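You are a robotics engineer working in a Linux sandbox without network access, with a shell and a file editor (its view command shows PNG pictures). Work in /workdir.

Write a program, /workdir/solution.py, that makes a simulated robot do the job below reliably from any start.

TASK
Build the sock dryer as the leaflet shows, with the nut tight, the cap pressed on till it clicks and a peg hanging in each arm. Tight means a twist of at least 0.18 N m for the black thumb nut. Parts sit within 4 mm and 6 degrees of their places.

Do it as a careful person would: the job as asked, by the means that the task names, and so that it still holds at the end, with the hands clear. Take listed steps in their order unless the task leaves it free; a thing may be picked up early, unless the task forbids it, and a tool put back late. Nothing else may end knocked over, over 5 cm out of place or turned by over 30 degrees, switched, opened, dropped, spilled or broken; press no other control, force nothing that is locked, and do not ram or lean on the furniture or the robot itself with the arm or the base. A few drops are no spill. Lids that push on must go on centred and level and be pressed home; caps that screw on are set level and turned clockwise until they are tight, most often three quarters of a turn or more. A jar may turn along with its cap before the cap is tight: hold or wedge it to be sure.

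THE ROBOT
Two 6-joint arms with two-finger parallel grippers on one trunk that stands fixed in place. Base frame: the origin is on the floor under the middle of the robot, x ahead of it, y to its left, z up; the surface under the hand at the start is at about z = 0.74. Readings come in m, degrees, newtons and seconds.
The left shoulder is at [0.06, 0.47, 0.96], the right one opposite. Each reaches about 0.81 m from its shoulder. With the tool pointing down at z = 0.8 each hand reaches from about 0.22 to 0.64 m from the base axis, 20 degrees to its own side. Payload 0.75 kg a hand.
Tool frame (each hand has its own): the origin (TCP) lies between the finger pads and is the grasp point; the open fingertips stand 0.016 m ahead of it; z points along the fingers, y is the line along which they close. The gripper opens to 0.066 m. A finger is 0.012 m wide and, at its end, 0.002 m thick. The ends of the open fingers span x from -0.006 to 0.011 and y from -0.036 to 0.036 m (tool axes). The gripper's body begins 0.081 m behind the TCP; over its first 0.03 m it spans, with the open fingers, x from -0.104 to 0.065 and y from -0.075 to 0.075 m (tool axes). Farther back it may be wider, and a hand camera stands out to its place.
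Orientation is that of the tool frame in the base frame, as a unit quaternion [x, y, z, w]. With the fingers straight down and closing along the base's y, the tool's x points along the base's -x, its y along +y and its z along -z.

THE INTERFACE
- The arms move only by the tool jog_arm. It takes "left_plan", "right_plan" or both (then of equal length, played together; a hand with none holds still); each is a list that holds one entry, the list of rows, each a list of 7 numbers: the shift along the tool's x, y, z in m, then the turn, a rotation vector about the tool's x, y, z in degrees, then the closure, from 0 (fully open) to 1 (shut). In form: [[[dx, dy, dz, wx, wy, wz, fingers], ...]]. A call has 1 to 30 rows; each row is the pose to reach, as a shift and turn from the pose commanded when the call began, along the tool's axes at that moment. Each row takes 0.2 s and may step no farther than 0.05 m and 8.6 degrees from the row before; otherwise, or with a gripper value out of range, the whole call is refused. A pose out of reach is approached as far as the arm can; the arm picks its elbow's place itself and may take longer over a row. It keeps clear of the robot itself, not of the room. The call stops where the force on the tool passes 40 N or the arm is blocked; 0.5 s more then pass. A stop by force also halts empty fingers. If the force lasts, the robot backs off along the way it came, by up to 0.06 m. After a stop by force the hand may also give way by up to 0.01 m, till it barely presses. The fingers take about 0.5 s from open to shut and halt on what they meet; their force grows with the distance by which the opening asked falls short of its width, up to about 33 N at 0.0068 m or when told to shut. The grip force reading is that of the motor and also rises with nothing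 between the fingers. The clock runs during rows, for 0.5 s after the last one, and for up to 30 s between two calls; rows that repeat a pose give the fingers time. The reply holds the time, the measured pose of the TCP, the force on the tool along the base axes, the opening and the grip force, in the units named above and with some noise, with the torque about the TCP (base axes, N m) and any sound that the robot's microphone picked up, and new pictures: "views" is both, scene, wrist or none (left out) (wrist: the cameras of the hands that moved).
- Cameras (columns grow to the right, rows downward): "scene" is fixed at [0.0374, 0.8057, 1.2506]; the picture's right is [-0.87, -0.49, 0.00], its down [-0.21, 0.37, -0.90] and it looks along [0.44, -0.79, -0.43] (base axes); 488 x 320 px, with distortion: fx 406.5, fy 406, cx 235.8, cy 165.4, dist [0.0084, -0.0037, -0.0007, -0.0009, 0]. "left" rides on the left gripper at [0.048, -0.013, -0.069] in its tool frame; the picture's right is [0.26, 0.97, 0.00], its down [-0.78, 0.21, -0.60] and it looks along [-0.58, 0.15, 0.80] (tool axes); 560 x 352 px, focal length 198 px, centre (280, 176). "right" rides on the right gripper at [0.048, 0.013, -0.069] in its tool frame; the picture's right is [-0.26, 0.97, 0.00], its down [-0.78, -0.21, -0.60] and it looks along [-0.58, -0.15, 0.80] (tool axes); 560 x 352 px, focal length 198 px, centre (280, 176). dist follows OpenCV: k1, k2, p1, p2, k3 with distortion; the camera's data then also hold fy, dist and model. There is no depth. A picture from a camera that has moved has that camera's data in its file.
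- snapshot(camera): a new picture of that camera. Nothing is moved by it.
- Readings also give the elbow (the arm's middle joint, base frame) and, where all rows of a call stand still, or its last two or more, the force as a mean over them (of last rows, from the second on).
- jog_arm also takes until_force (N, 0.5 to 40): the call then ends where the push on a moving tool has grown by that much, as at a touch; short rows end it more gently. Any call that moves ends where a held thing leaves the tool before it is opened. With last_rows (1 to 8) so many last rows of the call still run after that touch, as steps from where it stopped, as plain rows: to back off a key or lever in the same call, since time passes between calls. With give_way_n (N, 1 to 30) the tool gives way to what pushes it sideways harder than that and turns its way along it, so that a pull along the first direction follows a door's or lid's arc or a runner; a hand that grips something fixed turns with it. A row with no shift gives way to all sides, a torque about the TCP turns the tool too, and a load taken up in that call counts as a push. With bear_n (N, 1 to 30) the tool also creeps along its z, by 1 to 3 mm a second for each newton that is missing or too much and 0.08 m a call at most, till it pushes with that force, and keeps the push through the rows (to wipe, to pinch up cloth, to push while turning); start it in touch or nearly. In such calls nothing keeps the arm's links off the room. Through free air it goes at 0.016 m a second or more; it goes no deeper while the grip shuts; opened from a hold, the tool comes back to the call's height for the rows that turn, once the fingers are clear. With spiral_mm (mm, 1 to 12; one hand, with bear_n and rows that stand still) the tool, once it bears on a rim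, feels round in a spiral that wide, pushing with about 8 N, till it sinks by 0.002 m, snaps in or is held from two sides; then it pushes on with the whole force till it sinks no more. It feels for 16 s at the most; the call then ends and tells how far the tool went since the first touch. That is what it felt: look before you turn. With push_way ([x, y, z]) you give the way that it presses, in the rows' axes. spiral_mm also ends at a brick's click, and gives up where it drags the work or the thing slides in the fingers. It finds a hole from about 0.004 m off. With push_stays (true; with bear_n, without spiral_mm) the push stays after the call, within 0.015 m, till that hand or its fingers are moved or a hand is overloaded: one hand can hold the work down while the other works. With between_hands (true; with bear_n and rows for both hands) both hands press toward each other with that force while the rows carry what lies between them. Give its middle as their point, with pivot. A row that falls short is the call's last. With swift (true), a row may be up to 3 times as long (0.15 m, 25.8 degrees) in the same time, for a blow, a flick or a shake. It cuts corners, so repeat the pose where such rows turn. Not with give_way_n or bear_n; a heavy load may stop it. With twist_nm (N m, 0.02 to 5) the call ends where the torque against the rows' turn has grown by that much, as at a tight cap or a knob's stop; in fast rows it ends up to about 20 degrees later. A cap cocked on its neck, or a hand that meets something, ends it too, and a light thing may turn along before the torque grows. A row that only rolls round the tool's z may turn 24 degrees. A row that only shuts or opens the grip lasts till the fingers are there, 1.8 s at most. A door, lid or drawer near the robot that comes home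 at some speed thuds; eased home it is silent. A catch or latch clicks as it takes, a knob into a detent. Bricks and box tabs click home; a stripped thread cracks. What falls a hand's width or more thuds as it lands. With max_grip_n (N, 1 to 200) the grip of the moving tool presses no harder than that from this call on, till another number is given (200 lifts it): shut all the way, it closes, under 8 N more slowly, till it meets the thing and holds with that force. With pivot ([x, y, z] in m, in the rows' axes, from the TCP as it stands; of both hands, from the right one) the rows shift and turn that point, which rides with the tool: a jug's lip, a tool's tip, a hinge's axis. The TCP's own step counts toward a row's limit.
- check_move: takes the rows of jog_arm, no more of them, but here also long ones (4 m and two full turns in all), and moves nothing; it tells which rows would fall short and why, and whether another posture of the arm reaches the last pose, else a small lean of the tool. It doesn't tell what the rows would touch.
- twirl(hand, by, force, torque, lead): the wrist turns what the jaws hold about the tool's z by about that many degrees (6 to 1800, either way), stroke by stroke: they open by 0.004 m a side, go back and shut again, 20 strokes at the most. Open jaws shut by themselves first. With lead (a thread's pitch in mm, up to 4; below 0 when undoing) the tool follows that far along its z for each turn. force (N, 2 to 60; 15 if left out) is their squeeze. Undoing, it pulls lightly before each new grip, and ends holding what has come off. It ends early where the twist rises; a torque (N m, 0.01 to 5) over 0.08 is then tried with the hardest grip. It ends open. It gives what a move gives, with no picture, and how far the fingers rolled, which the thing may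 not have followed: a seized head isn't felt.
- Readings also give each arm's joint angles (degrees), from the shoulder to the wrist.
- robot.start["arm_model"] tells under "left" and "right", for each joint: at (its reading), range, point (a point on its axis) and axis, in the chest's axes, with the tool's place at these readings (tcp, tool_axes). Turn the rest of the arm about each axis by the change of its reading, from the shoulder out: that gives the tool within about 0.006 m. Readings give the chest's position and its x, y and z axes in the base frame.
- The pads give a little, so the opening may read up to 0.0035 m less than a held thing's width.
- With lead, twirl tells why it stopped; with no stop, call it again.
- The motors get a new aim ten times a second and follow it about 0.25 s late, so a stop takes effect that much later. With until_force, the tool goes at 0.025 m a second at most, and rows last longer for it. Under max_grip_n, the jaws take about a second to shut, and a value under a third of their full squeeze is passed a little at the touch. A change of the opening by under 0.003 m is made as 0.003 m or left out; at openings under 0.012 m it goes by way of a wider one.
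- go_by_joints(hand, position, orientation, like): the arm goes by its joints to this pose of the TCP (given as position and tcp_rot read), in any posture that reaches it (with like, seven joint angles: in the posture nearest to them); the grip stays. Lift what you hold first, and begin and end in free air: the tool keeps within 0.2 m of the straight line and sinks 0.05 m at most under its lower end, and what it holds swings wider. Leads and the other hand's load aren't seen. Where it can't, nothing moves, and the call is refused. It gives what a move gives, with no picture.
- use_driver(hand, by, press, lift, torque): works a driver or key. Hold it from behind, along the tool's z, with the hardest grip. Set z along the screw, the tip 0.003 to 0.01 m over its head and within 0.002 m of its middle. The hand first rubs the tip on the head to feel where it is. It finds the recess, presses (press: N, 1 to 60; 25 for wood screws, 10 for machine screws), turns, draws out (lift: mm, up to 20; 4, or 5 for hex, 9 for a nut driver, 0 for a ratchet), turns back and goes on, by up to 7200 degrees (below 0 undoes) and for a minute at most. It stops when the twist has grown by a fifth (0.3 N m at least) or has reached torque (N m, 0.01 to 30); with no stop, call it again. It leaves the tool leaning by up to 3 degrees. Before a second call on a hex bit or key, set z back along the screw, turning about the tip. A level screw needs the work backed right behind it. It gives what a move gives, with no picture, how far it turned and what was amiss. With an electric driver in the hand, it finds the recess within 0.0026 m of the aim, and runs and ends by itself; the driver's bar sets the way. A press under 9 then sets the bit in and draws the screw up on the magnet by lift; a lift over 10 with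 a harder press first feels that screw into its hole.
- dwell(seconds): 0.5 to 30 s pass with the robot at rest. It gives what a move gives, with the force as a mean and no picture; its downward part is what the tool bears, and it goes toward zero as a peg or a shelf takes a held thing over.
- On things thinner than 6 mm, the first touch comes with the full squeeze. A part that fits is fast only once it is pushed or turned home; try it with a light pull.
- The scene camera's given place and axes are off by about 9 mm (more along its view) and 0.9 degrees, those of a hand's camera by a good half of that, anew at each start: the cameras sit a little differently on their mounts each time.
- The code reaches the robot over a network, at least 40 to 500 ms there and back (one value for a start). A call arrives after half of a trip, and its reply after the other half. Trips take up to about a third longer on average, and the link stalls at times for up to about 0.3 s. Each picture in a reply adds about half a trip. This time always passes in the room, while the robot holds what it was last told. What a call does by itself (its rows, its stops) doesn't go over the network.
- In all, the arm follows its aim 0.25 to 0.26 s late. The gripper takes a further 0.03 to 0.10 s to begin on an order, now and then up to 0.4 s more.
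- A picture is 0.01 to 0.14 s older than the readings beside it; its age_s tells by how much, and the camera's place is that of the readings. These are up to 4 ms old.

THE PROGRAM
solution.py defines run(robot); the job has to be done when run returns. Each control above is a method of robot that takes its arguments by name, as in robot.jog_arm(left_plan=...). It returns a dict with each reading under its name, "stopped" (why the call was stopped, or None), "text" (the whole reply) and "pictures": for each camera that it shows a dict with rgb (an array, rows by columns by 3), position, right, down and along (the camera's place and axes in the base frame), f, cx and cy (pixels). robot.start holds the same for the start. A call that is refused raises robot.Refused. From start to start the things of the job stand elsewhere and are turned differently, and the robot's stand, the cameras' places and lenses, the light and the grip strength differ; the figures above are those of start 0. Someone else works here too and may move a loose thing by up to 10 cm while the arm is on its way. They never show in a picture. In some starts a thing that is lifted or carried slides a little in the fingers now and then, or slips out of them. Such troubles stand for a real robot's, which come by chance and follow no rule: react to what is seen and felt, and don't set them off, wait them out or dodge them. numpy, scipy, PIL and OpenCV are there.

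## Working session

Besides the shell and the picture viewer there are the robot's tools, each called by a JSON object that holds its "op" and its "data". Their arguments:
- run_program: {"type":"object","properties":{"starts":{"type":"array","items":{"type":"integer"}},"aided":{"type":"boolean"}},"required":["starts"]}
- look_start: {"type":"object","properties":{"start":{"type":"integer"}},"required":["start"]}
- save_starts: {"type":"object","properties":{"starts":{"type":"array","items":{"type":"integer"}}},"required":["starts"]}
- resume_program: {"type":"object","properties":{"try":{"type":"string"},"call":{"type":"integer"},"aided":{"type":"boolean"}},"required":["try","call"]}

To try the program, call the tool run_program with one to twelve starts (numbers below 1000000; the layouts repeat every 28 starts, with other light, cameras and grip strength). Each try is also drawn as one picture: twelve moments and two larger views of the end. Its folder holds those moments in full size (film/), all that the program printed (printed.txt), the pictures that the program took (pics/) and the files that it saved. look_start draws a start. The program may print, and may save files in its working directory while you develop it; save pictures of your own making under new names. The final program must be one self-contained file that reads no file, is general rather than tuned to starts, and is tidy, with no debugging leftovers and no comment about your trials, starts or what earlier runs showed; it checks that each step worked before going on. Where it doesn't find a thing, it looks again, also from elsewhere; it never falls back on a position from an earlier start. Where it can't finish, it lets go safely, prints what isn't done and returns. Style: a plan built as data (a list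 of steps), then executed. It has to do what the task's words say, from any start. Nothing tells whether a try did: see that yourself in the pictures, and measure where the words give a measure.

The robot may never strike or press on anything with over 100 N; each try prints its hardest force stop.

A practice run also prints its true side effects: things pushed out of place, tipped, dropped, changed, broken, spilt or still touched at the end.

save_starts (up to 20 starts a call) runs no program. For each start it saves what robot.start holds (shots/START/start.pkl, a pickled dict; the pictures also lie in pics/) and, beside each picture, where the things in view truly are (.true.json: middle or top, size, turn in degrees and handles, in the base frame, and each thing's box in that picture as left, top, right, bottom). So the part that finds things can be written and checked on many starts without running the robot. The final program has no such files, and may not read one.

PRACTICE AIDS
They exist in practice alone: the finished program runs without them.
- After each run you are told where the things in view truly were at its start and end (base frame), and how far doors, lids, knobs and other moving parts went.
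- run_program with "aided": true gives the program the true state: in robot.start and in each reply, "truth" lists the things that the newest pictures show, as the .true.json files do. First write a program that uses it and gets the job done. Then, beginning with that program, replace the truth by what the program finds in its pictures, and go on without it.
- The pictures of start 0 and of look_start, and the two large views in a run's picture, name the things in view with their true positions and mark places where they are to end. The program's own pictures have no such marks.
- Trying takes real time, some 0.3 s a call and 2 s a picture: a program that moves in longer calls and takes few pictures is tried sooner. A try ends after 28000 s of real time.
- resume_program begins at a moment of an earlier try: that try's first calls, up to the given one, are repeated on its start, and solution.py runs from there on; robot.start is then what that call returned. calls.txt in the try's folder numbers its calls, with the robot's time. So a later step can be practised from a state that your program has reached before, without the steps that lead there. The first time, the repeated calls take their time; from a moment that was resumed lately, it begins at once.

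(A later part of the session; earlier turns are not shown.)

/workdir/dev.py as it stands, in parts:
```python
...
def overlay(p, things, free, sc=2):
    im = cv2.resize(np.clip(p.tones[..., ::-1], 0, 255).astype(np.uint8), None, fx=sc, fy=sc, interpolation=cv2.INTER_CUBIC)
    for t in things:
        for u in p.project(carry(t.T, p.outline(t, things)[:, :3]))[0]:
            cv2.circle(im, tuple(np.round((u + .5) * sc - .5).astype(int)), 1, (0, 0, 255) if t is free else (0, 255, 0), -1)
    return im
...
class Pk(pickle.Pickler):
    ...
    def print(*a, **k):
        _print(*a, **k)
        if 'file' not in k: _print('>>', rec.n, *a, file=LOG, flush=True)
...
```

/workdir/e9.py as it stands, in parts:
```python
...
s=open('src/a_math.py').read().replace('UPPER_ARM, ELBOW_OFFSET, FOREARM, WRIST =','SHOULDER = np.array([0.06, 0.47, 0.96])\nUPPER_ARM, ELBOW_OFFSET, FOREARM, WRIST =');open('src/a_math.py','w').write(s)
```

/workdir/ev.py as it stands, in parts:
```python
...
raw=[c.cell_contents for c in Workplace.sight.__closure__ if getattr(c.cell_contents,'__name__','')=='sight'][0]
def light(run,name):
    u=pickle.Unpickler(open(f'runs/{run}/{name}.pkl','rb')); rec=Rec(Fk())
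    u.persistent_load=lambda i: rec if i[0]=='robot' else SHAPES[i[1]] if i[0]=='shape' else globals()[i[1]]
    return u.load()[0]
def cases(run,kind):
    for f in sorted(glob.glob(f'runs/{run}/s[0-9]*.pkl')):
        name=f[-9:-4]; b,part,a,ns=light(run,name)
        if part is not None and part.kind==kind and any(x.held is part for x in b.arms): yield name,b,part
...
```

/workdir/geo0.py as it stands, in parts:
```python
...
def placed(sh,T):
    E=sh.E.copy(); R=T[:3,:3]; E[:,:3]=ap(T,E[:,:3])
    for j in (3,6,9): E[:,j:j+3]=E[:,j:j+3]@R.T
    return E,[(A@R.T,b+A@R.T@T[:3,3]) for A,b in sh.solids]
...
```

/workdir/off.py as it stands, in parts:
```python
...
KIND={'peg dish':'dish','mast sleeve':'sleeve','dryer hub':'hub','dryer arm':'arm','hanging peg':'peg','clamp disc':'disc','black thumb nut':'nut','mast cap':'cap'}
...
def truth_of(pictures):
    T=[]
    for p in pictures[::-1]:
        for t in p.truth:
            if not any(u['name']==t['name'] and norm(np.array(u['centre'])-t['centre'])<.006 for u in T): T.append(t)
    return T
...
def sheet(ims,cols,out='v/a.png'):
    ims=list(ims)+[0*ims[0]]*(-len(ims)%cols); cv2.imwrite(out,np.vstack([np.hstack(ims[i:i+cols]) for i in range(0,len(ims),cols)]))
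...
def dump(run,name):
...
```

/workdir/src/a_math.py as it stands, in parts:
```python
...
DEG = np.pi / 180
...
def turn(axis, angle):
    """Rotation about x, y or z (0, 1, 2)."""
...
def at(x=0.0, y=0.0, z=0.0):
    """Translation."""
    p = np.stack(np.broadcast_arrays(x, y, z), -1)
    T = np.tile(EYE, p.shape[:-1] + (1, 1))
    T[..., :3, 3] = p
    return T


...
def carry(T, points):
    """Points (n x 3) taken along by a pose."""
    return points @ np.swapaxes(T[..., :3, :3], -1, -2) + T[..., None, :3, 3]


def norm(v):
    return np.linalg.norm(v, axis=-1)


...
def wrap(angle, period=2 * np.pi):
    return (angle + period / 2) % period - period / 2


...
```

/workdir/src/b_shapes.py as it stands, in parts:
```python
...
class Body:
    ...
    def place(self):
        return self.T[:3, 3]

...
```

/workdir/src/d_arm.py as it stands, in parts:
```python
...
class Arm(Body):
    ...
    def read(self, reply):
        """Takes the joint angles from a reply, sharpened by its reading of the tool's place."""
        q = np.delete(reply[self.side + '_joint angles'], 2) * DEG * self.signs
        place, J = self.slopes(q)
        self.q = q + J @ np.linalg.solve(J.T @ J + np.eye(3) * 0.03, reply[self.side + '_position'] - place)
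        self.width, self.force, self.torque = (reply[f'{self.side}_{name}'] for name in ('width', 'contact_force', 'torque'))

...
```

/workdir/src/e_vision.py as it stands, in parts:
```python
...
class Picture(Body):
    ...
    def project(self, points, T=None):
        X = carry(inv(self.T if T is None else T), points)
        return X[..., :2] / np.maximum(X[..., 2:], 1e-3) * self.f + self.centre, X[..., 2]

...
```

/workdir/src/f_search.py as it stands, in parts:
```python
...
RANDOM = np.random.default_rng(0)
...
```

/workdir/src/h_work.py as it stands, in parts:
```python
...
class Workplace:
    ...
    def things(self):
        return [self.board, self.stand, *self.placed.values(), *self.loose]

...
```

```bash
cd /workdir; export OMP_NUM_THREADS=1 OPENBLAS_NUM_THREADS=1; cat > t56.py <<'EOF'
from ev import *
run='030_start9'
b,P,part,a=dump(run,'s0600')
for t in truth_of(P): print(t)
print(part.T, b.layout)
import collections
c=collections.Counter()
for d in sorted(glob.glob('runs/030_*')):
    for f in sorted(glob.glob(d+'/s[0-9]*.pkl')):
        bb,pp,a,ns=light(d[5:],f[-9:-4])
        if pp is not None and any(x.held is pp for x in bb.arms): c[pp.kind]+=1
print(c)
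EOF
time python3 t56.py; cat sh.py
```

```text
{'name': 'peg dish', 'centre': [0.487, -0.081, 0.79], 'size': [0.09, 0.09, 0.042], 'yaw': 39.0, 'tilt': 0, 'foot_top_z': [0.769, 0.811]}
{'name': 'mast sleeve', 'centre': [0.487, -0.081, 0.874], 'size': [0.026, 0.026, 0.042], 'yaw': -110.0, 'tilt': 0, 'foot_top_z': [0.853, 0.895]}
{'name': 'mast sleeve', 'centre': [0.486, -0.081, 0.832], 'size': [0.026, 0.026, 0.042], 'yaw': 94.0, 'tilt': 0, 'foot_top_z': [0.811, 0.853]}
{'name': 'dryer hub', 'centre': [0.486, -0.08, 0.907], 'size': [0.058, 0.058, 0.024], 'yaw': 91.0, 'tilt': 2, 'foot_top_z': [0.894, 0.92]}
{'name': 'dryer arm', 'centre': [0.547, -0.043, 0.913], 'size': [0.11, 0.026, 0.032], 'yaw': 31.0, 'tilt': 5, 'foot_top_z': [0.892, 0.933]}
{'name': 'hanging peg', 'centre': [0.561, -0.255, 0.789], 'size': [0.023, 0.023, 0.06], 'yaw': -90.0, 'tilt': 0, 'foot_top_z': [0.759, 0.819]}
{'name': 'dryer arm', 'centre': [0.311, -0.103, 0.864], 'size': [0.11, 0.026, 0.032], 'yaw': -21.0, 'tilt': 56, 'foot_top_z': [0.829, 0.898]}
{'name': 'hanging peg', 'centre': [0.561, -0.302, 0.789], 'size': [0.023, 0.023, 0.06], 'yaw': -90.0, 'tilt': 0, 'foot_top_z': [0.759, 0.819]}
{'name': 'dryer arm', 'centre': [0.548, -0.114, 0.914], 'size': [0.11, 0.026, 0.032], 'yaw': -29.0, 'tilt': 4, 'foot_top_z': [0.894, 0.934]}
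{'name': 'hanging peg', 'centre': [0.561, -0.349, 0.789], 'size': [0.023, 0.023, 0.06], 'yaw': -90.0, 'tilt': 0, 'foot_top_z': [0.759, 0.819]}
{'name': 'dryer arm', 'centre': [0.534, 0.187, 0.768], 'size': [0.11, 0.026, 0.032], 'yaw': 0.0, 'tilt': 0, 'foot_top_z': [0.752, 0.784]}
{'name': 'hanging peg', 'centre': [0.561, -0.396, 0.789], 'size': [0.023, 0.023, 0.06], 'yaw': -90.0, 'tilt': 0, 'foot_top_z': [0.759, 0.819]}
{'name': 'dryer arm', 'centre': [0.485, -0.01, 0.914], 'size': [0.11, 0.026, 0.032], 'yaw': 91.0, 'tilt': 4, 'foot_top_z': [0.894, 0.934]}
{'name': 'hanging peg', 'centre': [0.561, -0.443, 0.789], 'size': [0.023, 0.023, 0.06], 'yaw': -90.0, 'tilt': 0, 'foot_top_z': [0.759, 0.819]}
{'name': 'dryer arm', 'centre': [0.534, 0.095, 0.768], 'size': [0.11, 0.026, 0.032], 'yaw': 0.0, 'tilt': 0, 'foot_top_z': [0.752, 0.784]}
{'name': 'hanging peg', 'centre': [0.561, -0.49, 0.789], 'size': [0.023, 0.023, 0.06], 'yaw': -90.0, 'tilt': 0, 'foot_top_z': [0.759, 0.819]}
[[ 0.903 -0.002  0.43   0.316]
 [-0.338  0.615  0.713 -0.103]
 [-0.266 -0.789  0.554  0.864]
 [ 0.     0.     0.     1.   ]] [[ 1.    -0.011  0.     0.49 ]
 [ 0.011  1.     0.    -0.078]
 [ 0.     0.     1.     0.   ]
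 [ 0.     0.     0.     1.   ]]
Counter({'arm': 366, 'peg': 136, 'sleeve': 64, 'dish': 30, 'hub': 30, 'nut': 26, 'disc': 24, 'cap': 23})
import sys,cv2,numpy as np,glob
run="runs/"+sys.argv[1]
sc=0.7
ims=[]
for n in sys.argv[2:]:
    if n.startswith('s='): sc=float(n[2:]); continue
    im=cv2.imread(f'{run}/o{int(n):04d}.jpg')
    for k in range(im.shape[1]//1120):
        t=cv2.resize(im[:,k*1120:(k+1)*1120],None,fx=sc,fy=sc,interpolation=cv2.INTER_AREA); cv2.putText(t,n,(5,20),0,.7,(0,255,255),2); ims.append(t)
ims+=[0*ims[0]]*(len(ims)%2)
cv2.imwrite('v/a.png',np.vstack([np.hstack(ims[i:i+2]) for i in range(0,len(ims),2)]))
real	0m3.120s
user	0m1.980s
sys	0m0.557s
```

```bash
cd /workdir; export OMP_NUM_THREADS=1 OPENBLAS_NUM_THREADS=1; cat > ev2.py <<'EOF'
from ev import *
NAME={v:k for k,v in KIND.items()}
def to_true(b,T):
    yaw=np.arctan2(b.layout[1,0],b.layout[0,0])
    for step,name in (('hub','dryer hub'),('dish','peg dish')):
        if step in b.placed:
            t=[t for t in T if t['name']==name]
            if t: return at(*t[0]['centre'])@turn(2,-yaw)@at(*-b.placed[step].place)
def error(b,part,T):
    M=to_true(b,T)
    if M is None: return
    est=M@part.T; c=[t for t in T if t['name']==NAME[part.kind] and norm(t['centre']-est[:3,3])<.03]
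    if not c: return
    t=min(c,key=lambda t:norm(t['centre']-est[:3,3]))
    e=(est[:3,3]-t['centre'])*1000; tilt=np.arccos(np.clip(est[2,2],-1,1))/DEG
    dt=tilt-t['tilt']
    if part.kind in('sleeve','disc') and abs(180-tilt-t['tilt'])<abs(dt): dt=180-tilt-t['tilt']
    dy=wrap(np.arctan2(est[1,0],est[0,0])/DEG-t['yaw'],360)*np.hypot(est[0,0],est[1,0]) if part.kind=='arm' else 0
    return e,dy,dt
def bad(e): return np.sqrt(norm(e[0]*[1,1,.6])**2+(.7*e[1])**2+(.4*e[2])**2)
def show(e): return f'{bad(e):5.1f} ' + ' '.join(f'{v:5.1f}' for v in (*e[0],e[1],e[2]))
def seed(): RANDOM.bit_generator.state=np.random.default_rng(0).bit_generator.state
def upgrade(b): pass
if os.path.exists('shim.py'): exec(open('shim.py').read())
if __name__=='__main__':
  kind=sys.argv[1]; only=None
  if sys.argv[2].endswith('.txt'): only={tuple(l.split()[:2]) for l in open(sys.argv[2])}; runs=sorted({r for r,_ in only})[int(sys.argv[3])::2]
  else: runs=sys.argv[2:]
  for run in runs:
    for name,b,part in (cases(run,kind) if not only else [(n,0,0) for r,n in sorted(only) if r==run]):
        b,P,part,a=dump(run,name); T=truth_of(P); seed(); upgrade(b)
        e0=error(b,part,T)
        if e0 is None: continue
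        t=time.time(); raw(b,P,part,*a); e=error(b,part,T)
        where='seat' if norm((part.place-b.stand.place)[:2])<.125 and part.place[2]>.9 else 'pass'
        if e is not None: print(run,name,where,P[0].arm.side[0],f'{P[0].arm.grip*1000:2.0f} r {part.rating:.2f} before {bad(e0):5.1f} after',show(e),f'{time.time()-t:.1f}',flush=True)
EOF
cat > evt.py <<'EOF'
import sys,numpy as np
R=[l.split() for f in sys.argv[2:] for l in open(f) if 'after' in l]; thr=float(sys.argv[1])
for w in ('seat','pass'):
    X=np.array([[float(r[6]),float(r[8]),float(r[10])] for r in R if r[2]==w])
    if len(X):
        ok=X[:,0]>thr; e=X[:,2]; lim=3.5 if w=='seat' else 5
        print(w,len(X),'accepted',ok.sum(),'err of accepted: med %.1f 75 %.1f 90 %.1f'%tuple(np.percentile(e[ok],[50,75,90])),'| bad accepted',(ok&(e>lim)).sum(),'very',(ok&(e>2*lim)).sum(),'| good rejected',(~ok&(e<=lim)).sum(),'bad rejected',(~ok&(e>lim)).sum())
print('time %.2f'%np.mean([float(r[-1]) for r in R]))
EOF
cat > evr.sh <<'EOF'
export OMP_NUM_THREADS=1 OPENBLAS_NUM_THREADS=1
python3 ev2.py $1 030_start1 030_start3 030_start5 030_start10 030_start12 > $2a.txt 2>&1 &
python3 ev2.py $1 030_start6 030_start9 030_start17 030_start22 030_start23 > $2b.txt 2>&1
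wait; cat $2a.txt $2b.txt > $2.txt; rm $2a.txt $2b.txt; python3 evt.py ${3:-0.6} $2.txt
EOF
mkdir -p ev; time sh evr.sh arm ev/a0; awk '$11>3.5 || $7<0.6' ev/a0.txt
```

```text
seat 263 accepted 243 err of accepted: med 1.8 75 3.8 90 8.0 | bad accepted 68 very 31 | good rejected 4 bad rejected 16
pass 103 accepted 96 err of accepted: med 2.0 75 3.1 90 4.5 | bad accepted 9 very 8 | good rejected 4 bad rejected 3
time 0.61
030_start1 s0386 pass l  9 r 0.78 before   1.9 after   4.4   2.7  -2.4   4.1  -0.1  -1.8 0.6
030_start1 s0409 seat r 13 r 0.86 before   1.5 after   4.5  -1.5  -3.3  -0.6  -3.7  -1.9 0.4
030_start1 s0420 seat r 13 r 0.85 before   5.1 after   4.6  -0.2  -3.2  -1.0  -4.6  -1.7 0.3
030_start1 s0504 pass l  9 r 0.75 before   0.6 after   4.1  -1.6  -2.4   4.7  -1.0  -0.1 0.7
030_start1 s0525 seat r 13 r 0.87 before   2.3 after   4.2  -2.4   3.2  -1.2   0.3   2.5 0.3
030_start1 s0533 seat r 13 r 0.76 before  11.7 after   7.2  -3.1   6.4  -0.1   0.6  -0.7 0.7
030_start1 s0540 seat r 13 r 0.69 before  14.2 after  16.7  -3.3  16.1  -0.6  -4.3  -0.8 0.7
030_start1 s0545 seat r 13 r 0.75 before  16.7 after   4.8  -3.8  -0.4  -0.4  -4.2  -1.1 0.7
030_start1 s0549 seat r 13 r 0.66 before  16.4 after  13.9  -3.3  13.5  -1.5   0.5   0.5 0.6
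030_start1 s0554 seat r 13 r 0.81 before  16.3 after   5.8  -5.0   1.5   0.1  -3.4   2.3 0.6
030_start1 s0559 seat r 13 r 0.68 before  11.0 after   9.9  -2.5   9.1  -0.6  -3.5  -4.3 0.7
030_start3 s0409 seat r 13 r 0.86 before   3.3 after   3.7  -1.8  -2.8  -0.9  -2.4   0.6 0.7
030_start3 s0539 seat r 13 r 0.80 before   3.3 after   4.9  -1.2   3.9  -1.8  -3.4   0.2 0.5
030_start3 s0557 seat r 13 r 0.82 before   3.5 after   3.9   2.6  -2.3  -2.1   0.5  -3.3 0.3
030_start5 s0425 seat l  9 r 0.77 before   3.1 after   5.6  -1.9  -5.0  -1.4  -1.9   1.5 0.5
030_start5 s0429 seat l  9 r 0.76 before   4.8 after   5.2  -1.4  -4.7  -0.7  -2.6  -1.0 0.5
030_start5 s0441 seat l  9 r 0.69 before   4.8 after   8.0  -3.2  -6.5  -0.6  -2.8   6.4 0.5
030_start5 s0445 seat l  9 r 0.80 before   6.8 after   7.2  -1.8  -5.2  -1.3  -5.6   5.7 0.5
030_start5 s0451 seat l  9 r 0.64 before   7.2 after   6.4  -1.0  -4.5  -1.7  -5.5  -4.5 0.5
030_start5 s0475 seat l  9 r 0.67 before   5.7 after   8.5   4.1  -5.2  -1.0  -7.6   0.3 0.5
030_start5 s0480 seat l  9 r 0.48 before   8.0 after   8.4  -0.7  -4.5  11.1   3.5   1.9 0.4
030_start5 s0484 seat l  9 r 0.37 before   8.3 after   7.6  -0.6  -2.8  11.0   2.2   4.8 0.4
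030_start5 s0488 seat l  9 r 0.35 before   8.9 after   9.5   0.6  -5.6  11.9   4.1  -0.9 0.6
030_start5 s0596 seat l  9 r 0.83 before   3.1 after   3.7   0.1  -3.3   0.6   1.3  -3.4 0.2
030_start5 s0650 seat l  9 r 0.76 before   2.1 after   4.5   2.4   2.4  -0.2   4.1  -1.1 0.5
030_start5 s0656 seat l  9 r 0.77 before   4.6 after   4.5   1.3  -2.9  -0.1   4.5  -1.8 0.5
030_start5 s0663 seat l  9 r 0.76 before   3.4 after   4.6   1.1  -2.2   0.3   5.5  -1.3 0.5
030_start5 s0670 seat l  9 r 0.77 before   5.2 after   6.0   1.8  -2.3   0.3   7.2  -3.0 0.6
030_start5 s0677 seat l  9 r 0.81 before   5.7 after   5.6   2.2  -1.5  -0.3   6.9  -2.1 0.2
030_start5 s0684 seat l  9 r 0.78 before   5.2 after   4.5   1.4  -1.6  -0.1   5.5  -2.1 0.5
030_start5 s0701 seat l  9 r 0.78 before   4.8 after   5.2   2.1  -1.8  -0.7   6.2  -0.3 0.6
030_start5 s0708 seat l  9 r 0.72 before   5.7 after   4.7   0.9  -2.7   0.4   5.3  -1.9 0.5
030_start5 s0715 seat l  9 r 0.80 before   4.8 after   3.7   0.5  -2.4   0.6   3.8  -1.9 0.5
030_start5 s0722 seat l  9 r 0.79 before   4.0 after   4.3   0.5  -2.8   0.7   4.5  -1.2 0.5
030_start5 s0729 seat l  9 r 0.78 before   3.3 after   3.7  -0.2  -1.9   0.1   4.4  -1.6 0.5
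030_start5 s0736 seat l  9 r 0.81 before   4.1 after   3.8   0.3  -2.4   0.1   4.1  -1.4 0.5
030_start5 s0754 seat l  9 r 0.74 before   2.9 after   3.9  -0.5   1.6   0.8   4.9   0.9 4.7
030_start5 s0761 seat l  9 r 0.67 before   4.8 after   7.1  -1.3  -4.7   0.3   7.1   3.5 4.9
030_start5 s0768 seat l  9 r 0.71 before   3.8 after   4.4   0.8  -0.3  -1.0   5.9  -2.6 0.6
030_start5 s0801 seat l  9 r 0.78 before   3.9 after   3.8   0.8  -0.6  -0.7   4.8  -3.6 0.5
030_start5 s0845 pass l  9 r 0.64 before   3.2 after   4.0  -1.3  -2.8   1.5   0.6  -5.9 5.1
030_start5 s0909 seat l  9 r 0.58 before   2.8 after   1.8  -0.7   1.0  -0.8  -1.7   0.1 0.5
030_start5 s0914 seat l  9 r 0.73 before   1.9 after   4.0  -2.7   1.1  -0.0  -3.9   1.6 0.5
030_start5 s0921 seat l  9 r 0.68 before   4.0 after   4.3  -2.5   1.2   0.2  -4.6   0.4 0.5
030_start5 s0945 seat l  9 r 0.49 before   6.5 after   6.9  -3.7   2.1  -1.5  -7.7  -0.6 0.5
030_start5 s0981 seat l  9 r 0.57 before   7.7 after   1.8   0.1   1.0  -0.4  -1.8   1.7 0.6
030_start5 s1008 seat l  9 r 0.57 before   4.9 after   8.8  -4.7  -7.0   1.7   3.1  -0.1 0.6
030_start5 s1012 seat l  9 r 0.59 before   3.9 after   5.6  -4.3  -0.1   5.8   1.5   0.2 0.6
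030_start5 s1016 seat l  9 r 0.66 before   6.3 after   7.8  -5.0   0.7   9.7   1.6  -0.8 0.5
030_start5 s1026 pass l  9 r 0.57 before   3.7 after   4.2  -2.6  -2.3   0.8   2.7  -2.8 0.5
030_start5 s1062 seat l 13 r 0.67 before   4.1 after   7.6  -6.2  -3.1   0.3   4.3   0.4 0.5
030_start5 s1071 seat l 13 r 0.55 before   7.1 after  10.4   7.7  -6.7  -3.0  -0.1   0.0 0.5
030_start5 s1078 seat l 13 r 0.78 before   3.9 after   8.1  -3.3  -7.4  -0.7  -0.7   0.1 0.5
030_start10 s0484 pass l  9 r 0.59 before   0.8 after   0.5  -0.3  -0.1   0.3   0.4  -0.4 0.6
030_start12 s0325 pass l 26 r 0.57 before   2.6 after   1.6  -0.9  -0.0  -0.3  -0.6   3.1 0.8
030_start6 s0358 pass r 13 r 0.55 before   4.4 after   5.5   5.0  -1.6   2.7  -0.1   0.4 0.7
030_start6 s0366 seat r 13 r 0.57 before   7.7 after   6.4   2.9  -4.4  -0.6   5.3   0.6 0.6
030_start6 s0427 pass l  9 r 0.77 before   1.3 after   3.9  -1.2  -3.0   3.4  -1.1  -0.9 1.2
030_start6 s0487 seat l  9 r 0.46 before   4.9 after   3.0   2.1   0.4   1.7   1.3   4.3 0.8
030_start6 s0540 pass l  9 r 0.79 before   1.2 after  20.6   7.1  13.5  11.7  -0.0  29.9 0.6
030_start6 s0548 pass l  9 r 0.78 before  19.7 after  18.5 -11.2  13.8   6.5   0.6   8.3 0.7
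030_start6 s0555 pass l  9 r 0.73 before  30.8 after  31.1 -10.3   6.1  16.3   3.8  67.1 0.6
030_start6 s0567 pass r 13 r 0.54 before  31.2 after  30.6 -10.5   5.6  14.2   2.2  67.0 0.6
030_start6 s0574 seat r 13 r 0.73 before  71.1 after  71.0  -0.1   0.7 -19.3  -1.1 -175.2 0.8
030_start6 s0578 seat r 13 r 0.57 before  70.2 after  70.5   3.0  -0.2 -20.1  -5.0 -173.2 0.8
030_start6 s0583 seat r 13 r 0.59 before  70.2 after  68.9  -1.8   3.2 -18.9  -0.8 -169.5 0.7
030_start6 s0588 seat r 13 r 0.64 before  68.3 after  67.8  -2.2  -1.0 -19.0  -0.4 -167.1 0.7
030_start6 s0594 seat r 13 r 0.64 before  71.4 after  71.3   0.1  -0.0 -18.3  -0.3 -176.1 0.7
030_start6 s0602 seat r 13 r 0.53 before  71.3 after  71.1  -1.6   5.7 -19.5  -4.3 -174.5 0.6
030_start6 s0606 seat r 13 r 0.63 before  71.3 after  71.9   3.0   6.7 -19.1  -9.9 -175.6 0.6
030_start6 s0613 seat r 13 r 0.66 before  72.4 after  72.0   2.0   2.0 -18.3  -5.3 -177.5 0.6
030_start6 s0624 seat r 13 r 0.65 before  72.5 after  72.7   4.4   2.6 -19.6  -8.0 -178.4 0.6
030_start6 s0631 seat r 13 r 0.50 before  72.0 after  72.3   5.2   4.0 -20.2 -10.4 -176.4 0.7
030_start6 s0635 seat r 13 r 0.64 before  72.1 after  72.8   5.1  10.1 -20.4  -0.2 -177.1 0.7
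030_start6 s0642 seat r 13 r 0.62 before  71.9 after  72.3   6.9   2.5 -21.0  -8.5 -176.3 0.7
030_start6 s0646 seat r 13 r 0.67 before  71.3 after  70.2  -0.7   1.2 -19.1   0.4 -173.1 0.8
030_start6 s0653 seat r 13 r 0.71 before  71.9 after  71.0  -0.4   0.2 -18.7  -0.0 -175.1 0.7
030_start6 s0662 seat r 13 r 0.83 before  71.7 after  71.3   5.1   1.0 -19.0  -6.6 -175.1 0.5
030_start6 s0669 seat r 13 r 0.51 before  71.4 after  71.7   1.4   4.3 -19.1 -10.3 -175.7 0.7
030_start6 s0676 seat r 13 r 0.64 before  71.1 after  71.4   0.1   6.1 -19.4  -4.8 -175.3 0.7
030_start6 s0689 seat r 13 r 0.71 before  71.5 after  71.1   0.1  -0.0 -18.8   0.2 -175.6 0.7
030_start6 s0736 pass l  9 r 0.57 before   1.0 after   2.5  -0.1  -2.4  -0.8  -0.5   0.6 0.6
030_start6 s0771 pass l  9 r 0.77 before   1.5 after   4.6  -1.7  -3.2   4.6   0.4  -0.3 2.2
030_start6 s0783 pass r 13 r 0.68 before  18.2 after  18.5 -17.3   6.4   2.9  -0.6  -0.4 0.6
030_start6 s0790 seat r 13 r 0.56 before  21.7 after   8.7  -7.2  -3.5  -1.4   4.7   0.2 6.4
030_start6 s0795 seat r 13 r 0.73 before   1.6 after   4.2  -0.8   4.0  -1.7   0.1   1.5 0.8
030_start6 s0800 seat r 13 r 0.71 before   3.5 after   7.4  -0.6   7.3  -1.5   1.2  -0.7 0.6
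030_start6 s0807 seat r 13 r 0.54 before   7.5 after   8.6  -0.0   8.5  -1.7   0.7  -1.5 0.9
030_start6 s0812 seat r 13 r 0.62 before  10.3 after   9.5  -1.7   8.5  -2.6   5.2  -0.4 0.7
030_start6 s0816 seat r 13 r 0.64 before  10.5 after  11.9   1.1  11.8  -2.6   0.7   1.0 0.9
030_start6 s0828 seat r 13 r 0.68 before  11.2 after   4.2   0.4   4.1  -1.8  -0.2   0.8 0.8
030_start6 s0874 pass l  9 r 0.78 before   1.8 after   3.6  -1.8  -2.6   2.6  -1.0  -0.2 0.7
030_start6 s0886 pass r 13 r 0.80 before   4.6 after   4.1  -0.6  -3.7   2.6   0.1  -0.4 0.7
030_start9 s0386 pass r 13 r 0.71 before   4.6 after   5.5   1.7  -5.2   0.3   0.0  -0.7 0.8
030_start9 s0392 seat r 13 r 0.80 before   4.2 after   4.0  -0.6  -3.9  -0.2  -0.7   1.8 0.6
030_start9 s0399 seat r 13 r 0.80 before   3.9 after   3.8  -0.6  -3.5  -1.7  -0.1  -1.9 0.7
030_start9 s0417 seat r 13 r 0.81 before   3.3 after   3.6  -0.3  -3.5  -1.2   0.1  -1.0 0.7
030_start9 s0460 pass l  9 r 0.77 before  19.8 after  20.4 -15.9  10.3   4.8   0.1  17.5 0.7
030_start9 s0600 pass l  9 r 0.86 before   0.6 after  31.1   2.3  11.7  16.8  -2.7  67.0 0.2
030_start9 s0608 pass l  9 r 0.90 before  21.3 after  20.4 -11.7  14.4   4.8  -1.1 -19.8 0.3
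030_start9 s0616 pass l  9 r 0.86 before  19.9 after  21.3  -6.4  19.1   4.4  -0.0 -16.5 0.2
030_start9 s0627 pass r 13 r 0.53 before  20.5 after  20.3  -4.3  18.6   1.8   0.1 -16.7 0.8
030_start9 s0636 seat r 13 r 0.68 before  72.2 after  72.0  -0.2   0.8 -18.9   0.1 -177.8 0.8
030_start9 s0643 seat r 13 r 0.67 before  71.2 after  71.3  -0.3   2.7 -18.5  -2.3 -175.8 0.8
030_start9 s0649 seat r 13 r 0.65 before  70.0 after  69.8  -1.3   2.4 -18.7  -2.6 -172.0 0.8
030_start9 s0660 seat r 13 r 0.78 before  70.5 after  70.7  -1.1   3.8 -18.7  -3.1 -174.0 0.8
030_start9 s0722 seat r 13 r 0.72 before   1.8 after   5.5  -3.5   4.2   1.0   0.7   0.3 0.8
030_start9 s0834 seat l 13 r 0.51 before   2.8 after   3.7  -2.9  -0.5  -2.5  -2.5  -0.5 0.7
030_start17 s0471 seat r 13 r 0.73 before   2.7 after   4.2  -2.0  -3.5   0.7  -1.7   0.1 0.7
030_start17 s0496 pass l  9 r 0.76 before   2.6 after   3.6  -2.1  -1.8   3.3  -1.5   0.0 0.7
030_start17 s0642 seat r 13 r 0.84 before   1.4 after   3.9  -3.0   2.4   0.5   0.6  -0.2 0.2
030_start17 s0698 pass r 13 r 0.85 before   2.0 after   4.0   1.6   3.6   1.8   0.3  -0.5 0.2
030_start22 s0395 seat l  9 r 0.51 before   2.3 after   1.1   0.6   0.2  -1.1   0.5  -1.1 0.7
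real	2m2.682s
user	3m44.852s
sys	0m1.059s
```

```bash
cd /workdir; export OMP_NUM_THREADS=1 OPENBLAS_NUM_THREADS=1; cat > vw.py <<'EOF'
from ev2 import *
def crop2(p,part,things,half=(130,88),sc=3,marks=True):
    im=overlay(p,things,part,sc) if marks else cv2.resize(np.clip(p.tones[..., ::-1],0,255).astype(np.uint8),None,fx=sc,fy=sc,interpolation=cv2.INTER_CUBIC)
    uv=p.project(carry(part.T,part.shape.corners))[0]; half=np.array(half)
    u=np.clip((np.clip(uv.min(0),0,p.size)+np.clip(uv.max(0),0,p.size))/2,half,p.size-half).astype(int)*sc
    return im[u[1]-half[1]*sc:u[1]+half[1]*sc,u[0]-half[0]*sc:u[0]+half[0]*sc].copy()
if __name__=='__main__':
    ims=[]
    for c in sys.argv[1:]:
        run,name=c.split(':'); run='030_start'+run if '_' not in run else run
        b,P,part,a=dump(run,'s%04d'%int(name)); T=truth_of(P); seed(); upgrade(b); raw(b,P,part,*a); print(c,round(part.rating,2),show(error(b,part,T)))
        for p in P[:2]:
            im=crop2(p,part,list(dict.fromkeys([*b.things(),part]))); cv2.putText(im,c,(5,20),0,.7,(0,255,255),2); ims.append(im)
    sheet(ims,2)
EOF
python3 vw.py 9:600 6:540 9:660
```

```text
9:600 0.86  31.1   2.3  11.7  16.8  -2.7  67.0
6:540 0.79  20.6   7.1  13.5  11.7  -0.0  29.9
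9:660 0.78  70.7  -1.1   3.8 -18.7  -3.1 -174.0
```

View /workdir/v/a.png

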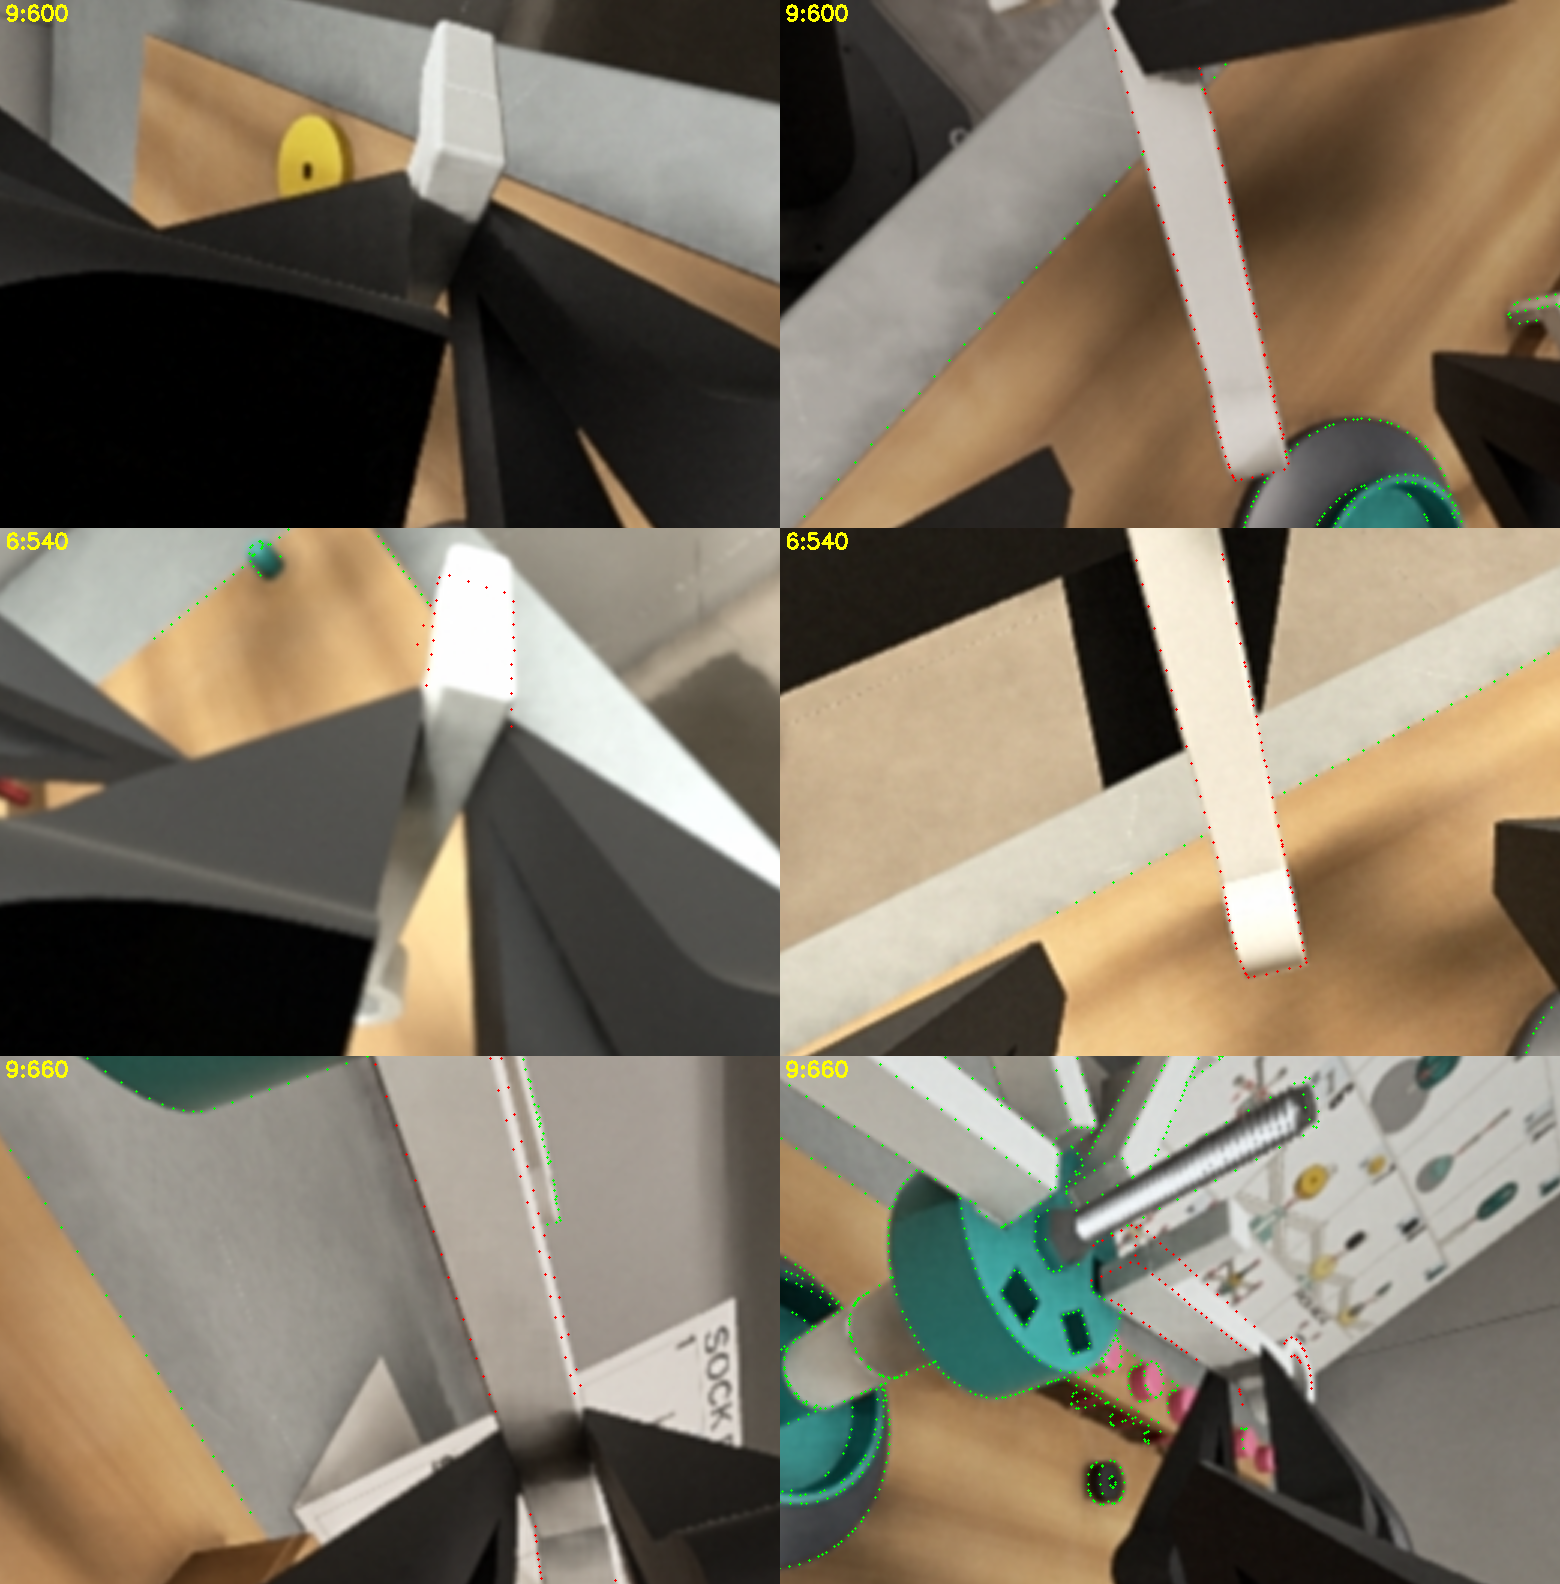

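```bash
cd /workdir; python3 st.py "range(5,11)" 030; python3 st.py "range(15,21)" 030 | awk '$4>75'
```

```text
030  1 5   59 Pl26@41,12 H13@-5,10 v ok.89
030  1 6   57 Pl9@-40,10 H13@15,10 v ok.84
030  1 7   62 Pl9@-40,10 H13@15,10 v ok.91
030  1 8  113 Pl9@-40,10 H13@15,10 !hasshiftedin !hasshiftedin !hasshiftedin v ok.79
030  1 9   62 Pl9@-40,10 H13@15,10 v ok.79
030  1 10   63 Pl9@-40,10 H9@0,10 v ok.76
030 10 5   42 Pl13@15,10 v ok.8
030 10 6   47 Pl9@-20,10 r v ok.82
030 10 7   60 Pl9@-40,10 H13@15,10 v ok.87
030 10 8   60 Pl9@-40,10 H13@15,10 v ok.85
030 10 9   41 Pl9@-20,10 v ok.85
030 10 10   64 Pl9@-40,10 H13@15,10 v ok.85
030 12 5   58 Pl26@41,12 H9@-20,10 v ok.8
030 12 6   41 Pl9@-20,10 v ok.79
030 12 7   39 Pl9@-0,10 v ok.83
030 12 8   67 Pl9@-40,10 H13@15,10 rr v ok.92
030 12 9   42 Pl9@-20,10 v ok.87
030 12 10   60 Pl9@-40,10 H13@15,10 v ok.88
030 17 5   64 Pl26@41,12 H9@-20,10 v ok.86
030 17 6   64 Pl9@-40,10 H13@15,10 r v ok.76
030 17 7   63 Pl9@-40,10 H13@15,10 v ok.92
030 17 8   57 Pl9@-40,10 H13@15,10 v ok.86
030 17 9   70 Pl9@-40,10 H13@15,10 v ok.86
030 17 10   84 Pl26@40,14 H13@-25,10 H13@15,10 v ok.89
030 22 5   60 Pl9@0,10 H9@-40,10 v ok.82
030 22 6   44 Pl9@-20,10 v ok.87
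030 22 7   41 Pl9@-20,10 v ok.9
030 22 8   60 Pl9@-40,10 H13@15,10 v ok.88
030 22 9   72 Pl9@-40,10 H13@15,10 v ok.85
030 22 10  335 Pl13@40,10 !isnotbetween Pl13@45,10 !isnotbetween Pl13@40,10 Pl13@41,10 !isnotbetween !canbetaken !canbetaken Pl13@43,10 v ok.91
030 23 5   41 Pr9@-20,10 v ok.87
030 23 6   58 Pl9@-40,10 H13@15,10 v ok.85
030 23 7   61 Pl9@-40,10 H13@15,10 v ok.71
030 23 8   59 Pl9@-40,10 H13@15,10 v ok.79
030 23 9   69 Pl9@-40,10 H13@15,10 v ok.87
030 23 10   62 Pl9@-40,10 H13@15,10 v ok.88
030  3 5   58 Pl26@41,12 H9@-20,10 v ok.85
030  3 6   63 Pl9@-40,10 H13@15,10 v ok.82
030  3 7   63 Pl9@-40,10 H13@15,10 v ok.9
030  3 8   99 Pl9@-40,10 H13@15,10 !hasshiftedin !hasshiftedin rrr X v ok.84
030  3 9   60 Pl9@-40,10 H13@15,10 v ok.88
030  3 10   61 Pl9@-40,10 H13@15,10 v ok.56
030  5 5   63 Pl26@41,12 H13@-5,10 v ok.72
030  5 6  490 Pl9@-20,10 r v rrr v !needsanew Pl9@-20,10 v rrr X rrrrr X rrr X !doesnotgo rrr X rrr X rrr X rrrrrrrrr X !doesnotgo H13@15,10 v ok.74
030  5 7  188 Pl9@-0,10 rrrr X !hasshiftedin !needsanew Pl9@-20,10 rr v !armcannotrea H13@41,10 !needsanew Pl13@-5,10 !hasshiftedin !hasshiftedin !hasshiftedin
030  6 5   84 Pl9@-40,10 H13@15,10 v ok.86
030  6 6   60 Pl9@-40,10 H13@15,10 v ok.74
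030  6 7   50 Pl9@-0,10 !hasshiftedin v ok.72
030  6 8  409 Pl9@-40,10 H13@15,10 H13@15,10 H13@15,10 !hasshiftedin !hasshiftedin !hasshiftedin v NO.2 !isnotseen NO.22 Pl9@-20,10 H26@41,12 !needsanew Pl9@-40,10 
030  9 5  117 Pl9@-40,10 Pl9@-40,10 !slippedoutof Pl9@-40,10 H13@15,10 rrr X rr v ok.74
030  9 6   99 Pl9@-40,10 H13@15,10 H9@-40,10 H13@15,10 v ok.84
030  9 7   43 Pl9@-20,10 v ok.92
030  9 8  161 Pl9@-40,10 H13@15,10 H13@15,10 H13@15,10 v NO.33 !isnotseen NO.3 Pl9@-40,10 H13@15,10 v ok.92
030  9 9   95 Pl9@-40,10 !isnotwhere Pr13@41,10 H13@-25,10 H13@-25,10 v ok.67
030  9 10  134 Pl9@-36,12 !isnotbetween Pl9@-20,10 !isnotbetween Pl9@-20,10 !isnotbetween Pl9@-20,10 H13@41,10 v ok.82
030  1 17   88 Pr22@0,27 Pr22@0,27 !hasshiftedin !hasshiftedin v NO.81 !isnotseen ok.86
030 10 15  116 Pr22@0,27 !needsanew Pl22@-0,27 !slippedoutof Pl22@-0,27 v NO.77 !isnotseen ok.73
030 10 17  112 Pr22@0,27 H7@0,9 !handmissedth H7@0,9 !handmissedth H7@0,9 !handmissedth H7@0,9 !handmissedth H7@0,9 !handmissedth H7@0,9 !handmissedth H7@0,9 !handmi
030 17 16  111 Pr22@-0,27 Pr22@0,27 !armwasstoppe Pr22@0,27 !slippedoutof Pr22@-0,27 !hasshiftedin !armcannotrea v ok.87
030 17 19  191 Pr22@-0,27 !hasshiftedin !needsanew Pr22@0,27 v ok.7
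030 17 20  531 !canbetaken !armwasstoppe !canbetaken !canbetaken !canbetaken !armwasstoppe !canbetaken
030 23 16   76 Pr22@0,27 !hasshiftedin !hasshiftedin v ok.72
030  3 15   85 Pr22@0,27 Pr22@-0,27 !needsanew Pl22@0,27 r v ok.64
```

```bash
cd /workdir; export OMP_NUM_THREADS=1 OPENBLAS_NUM_THREADS=1; python3 vw.py 1:540 6:812 5:677
```

```text
1:540 0.69  16.7  -3.3  16.1  -0.6  -4.3  -0.8
6:812 0.62   9.5  -1.7   8.5  -2.6   5.2  -0.4
5:677 0.81   5.6   2.2  -1.5  -0.3   6.9  -2.1
```

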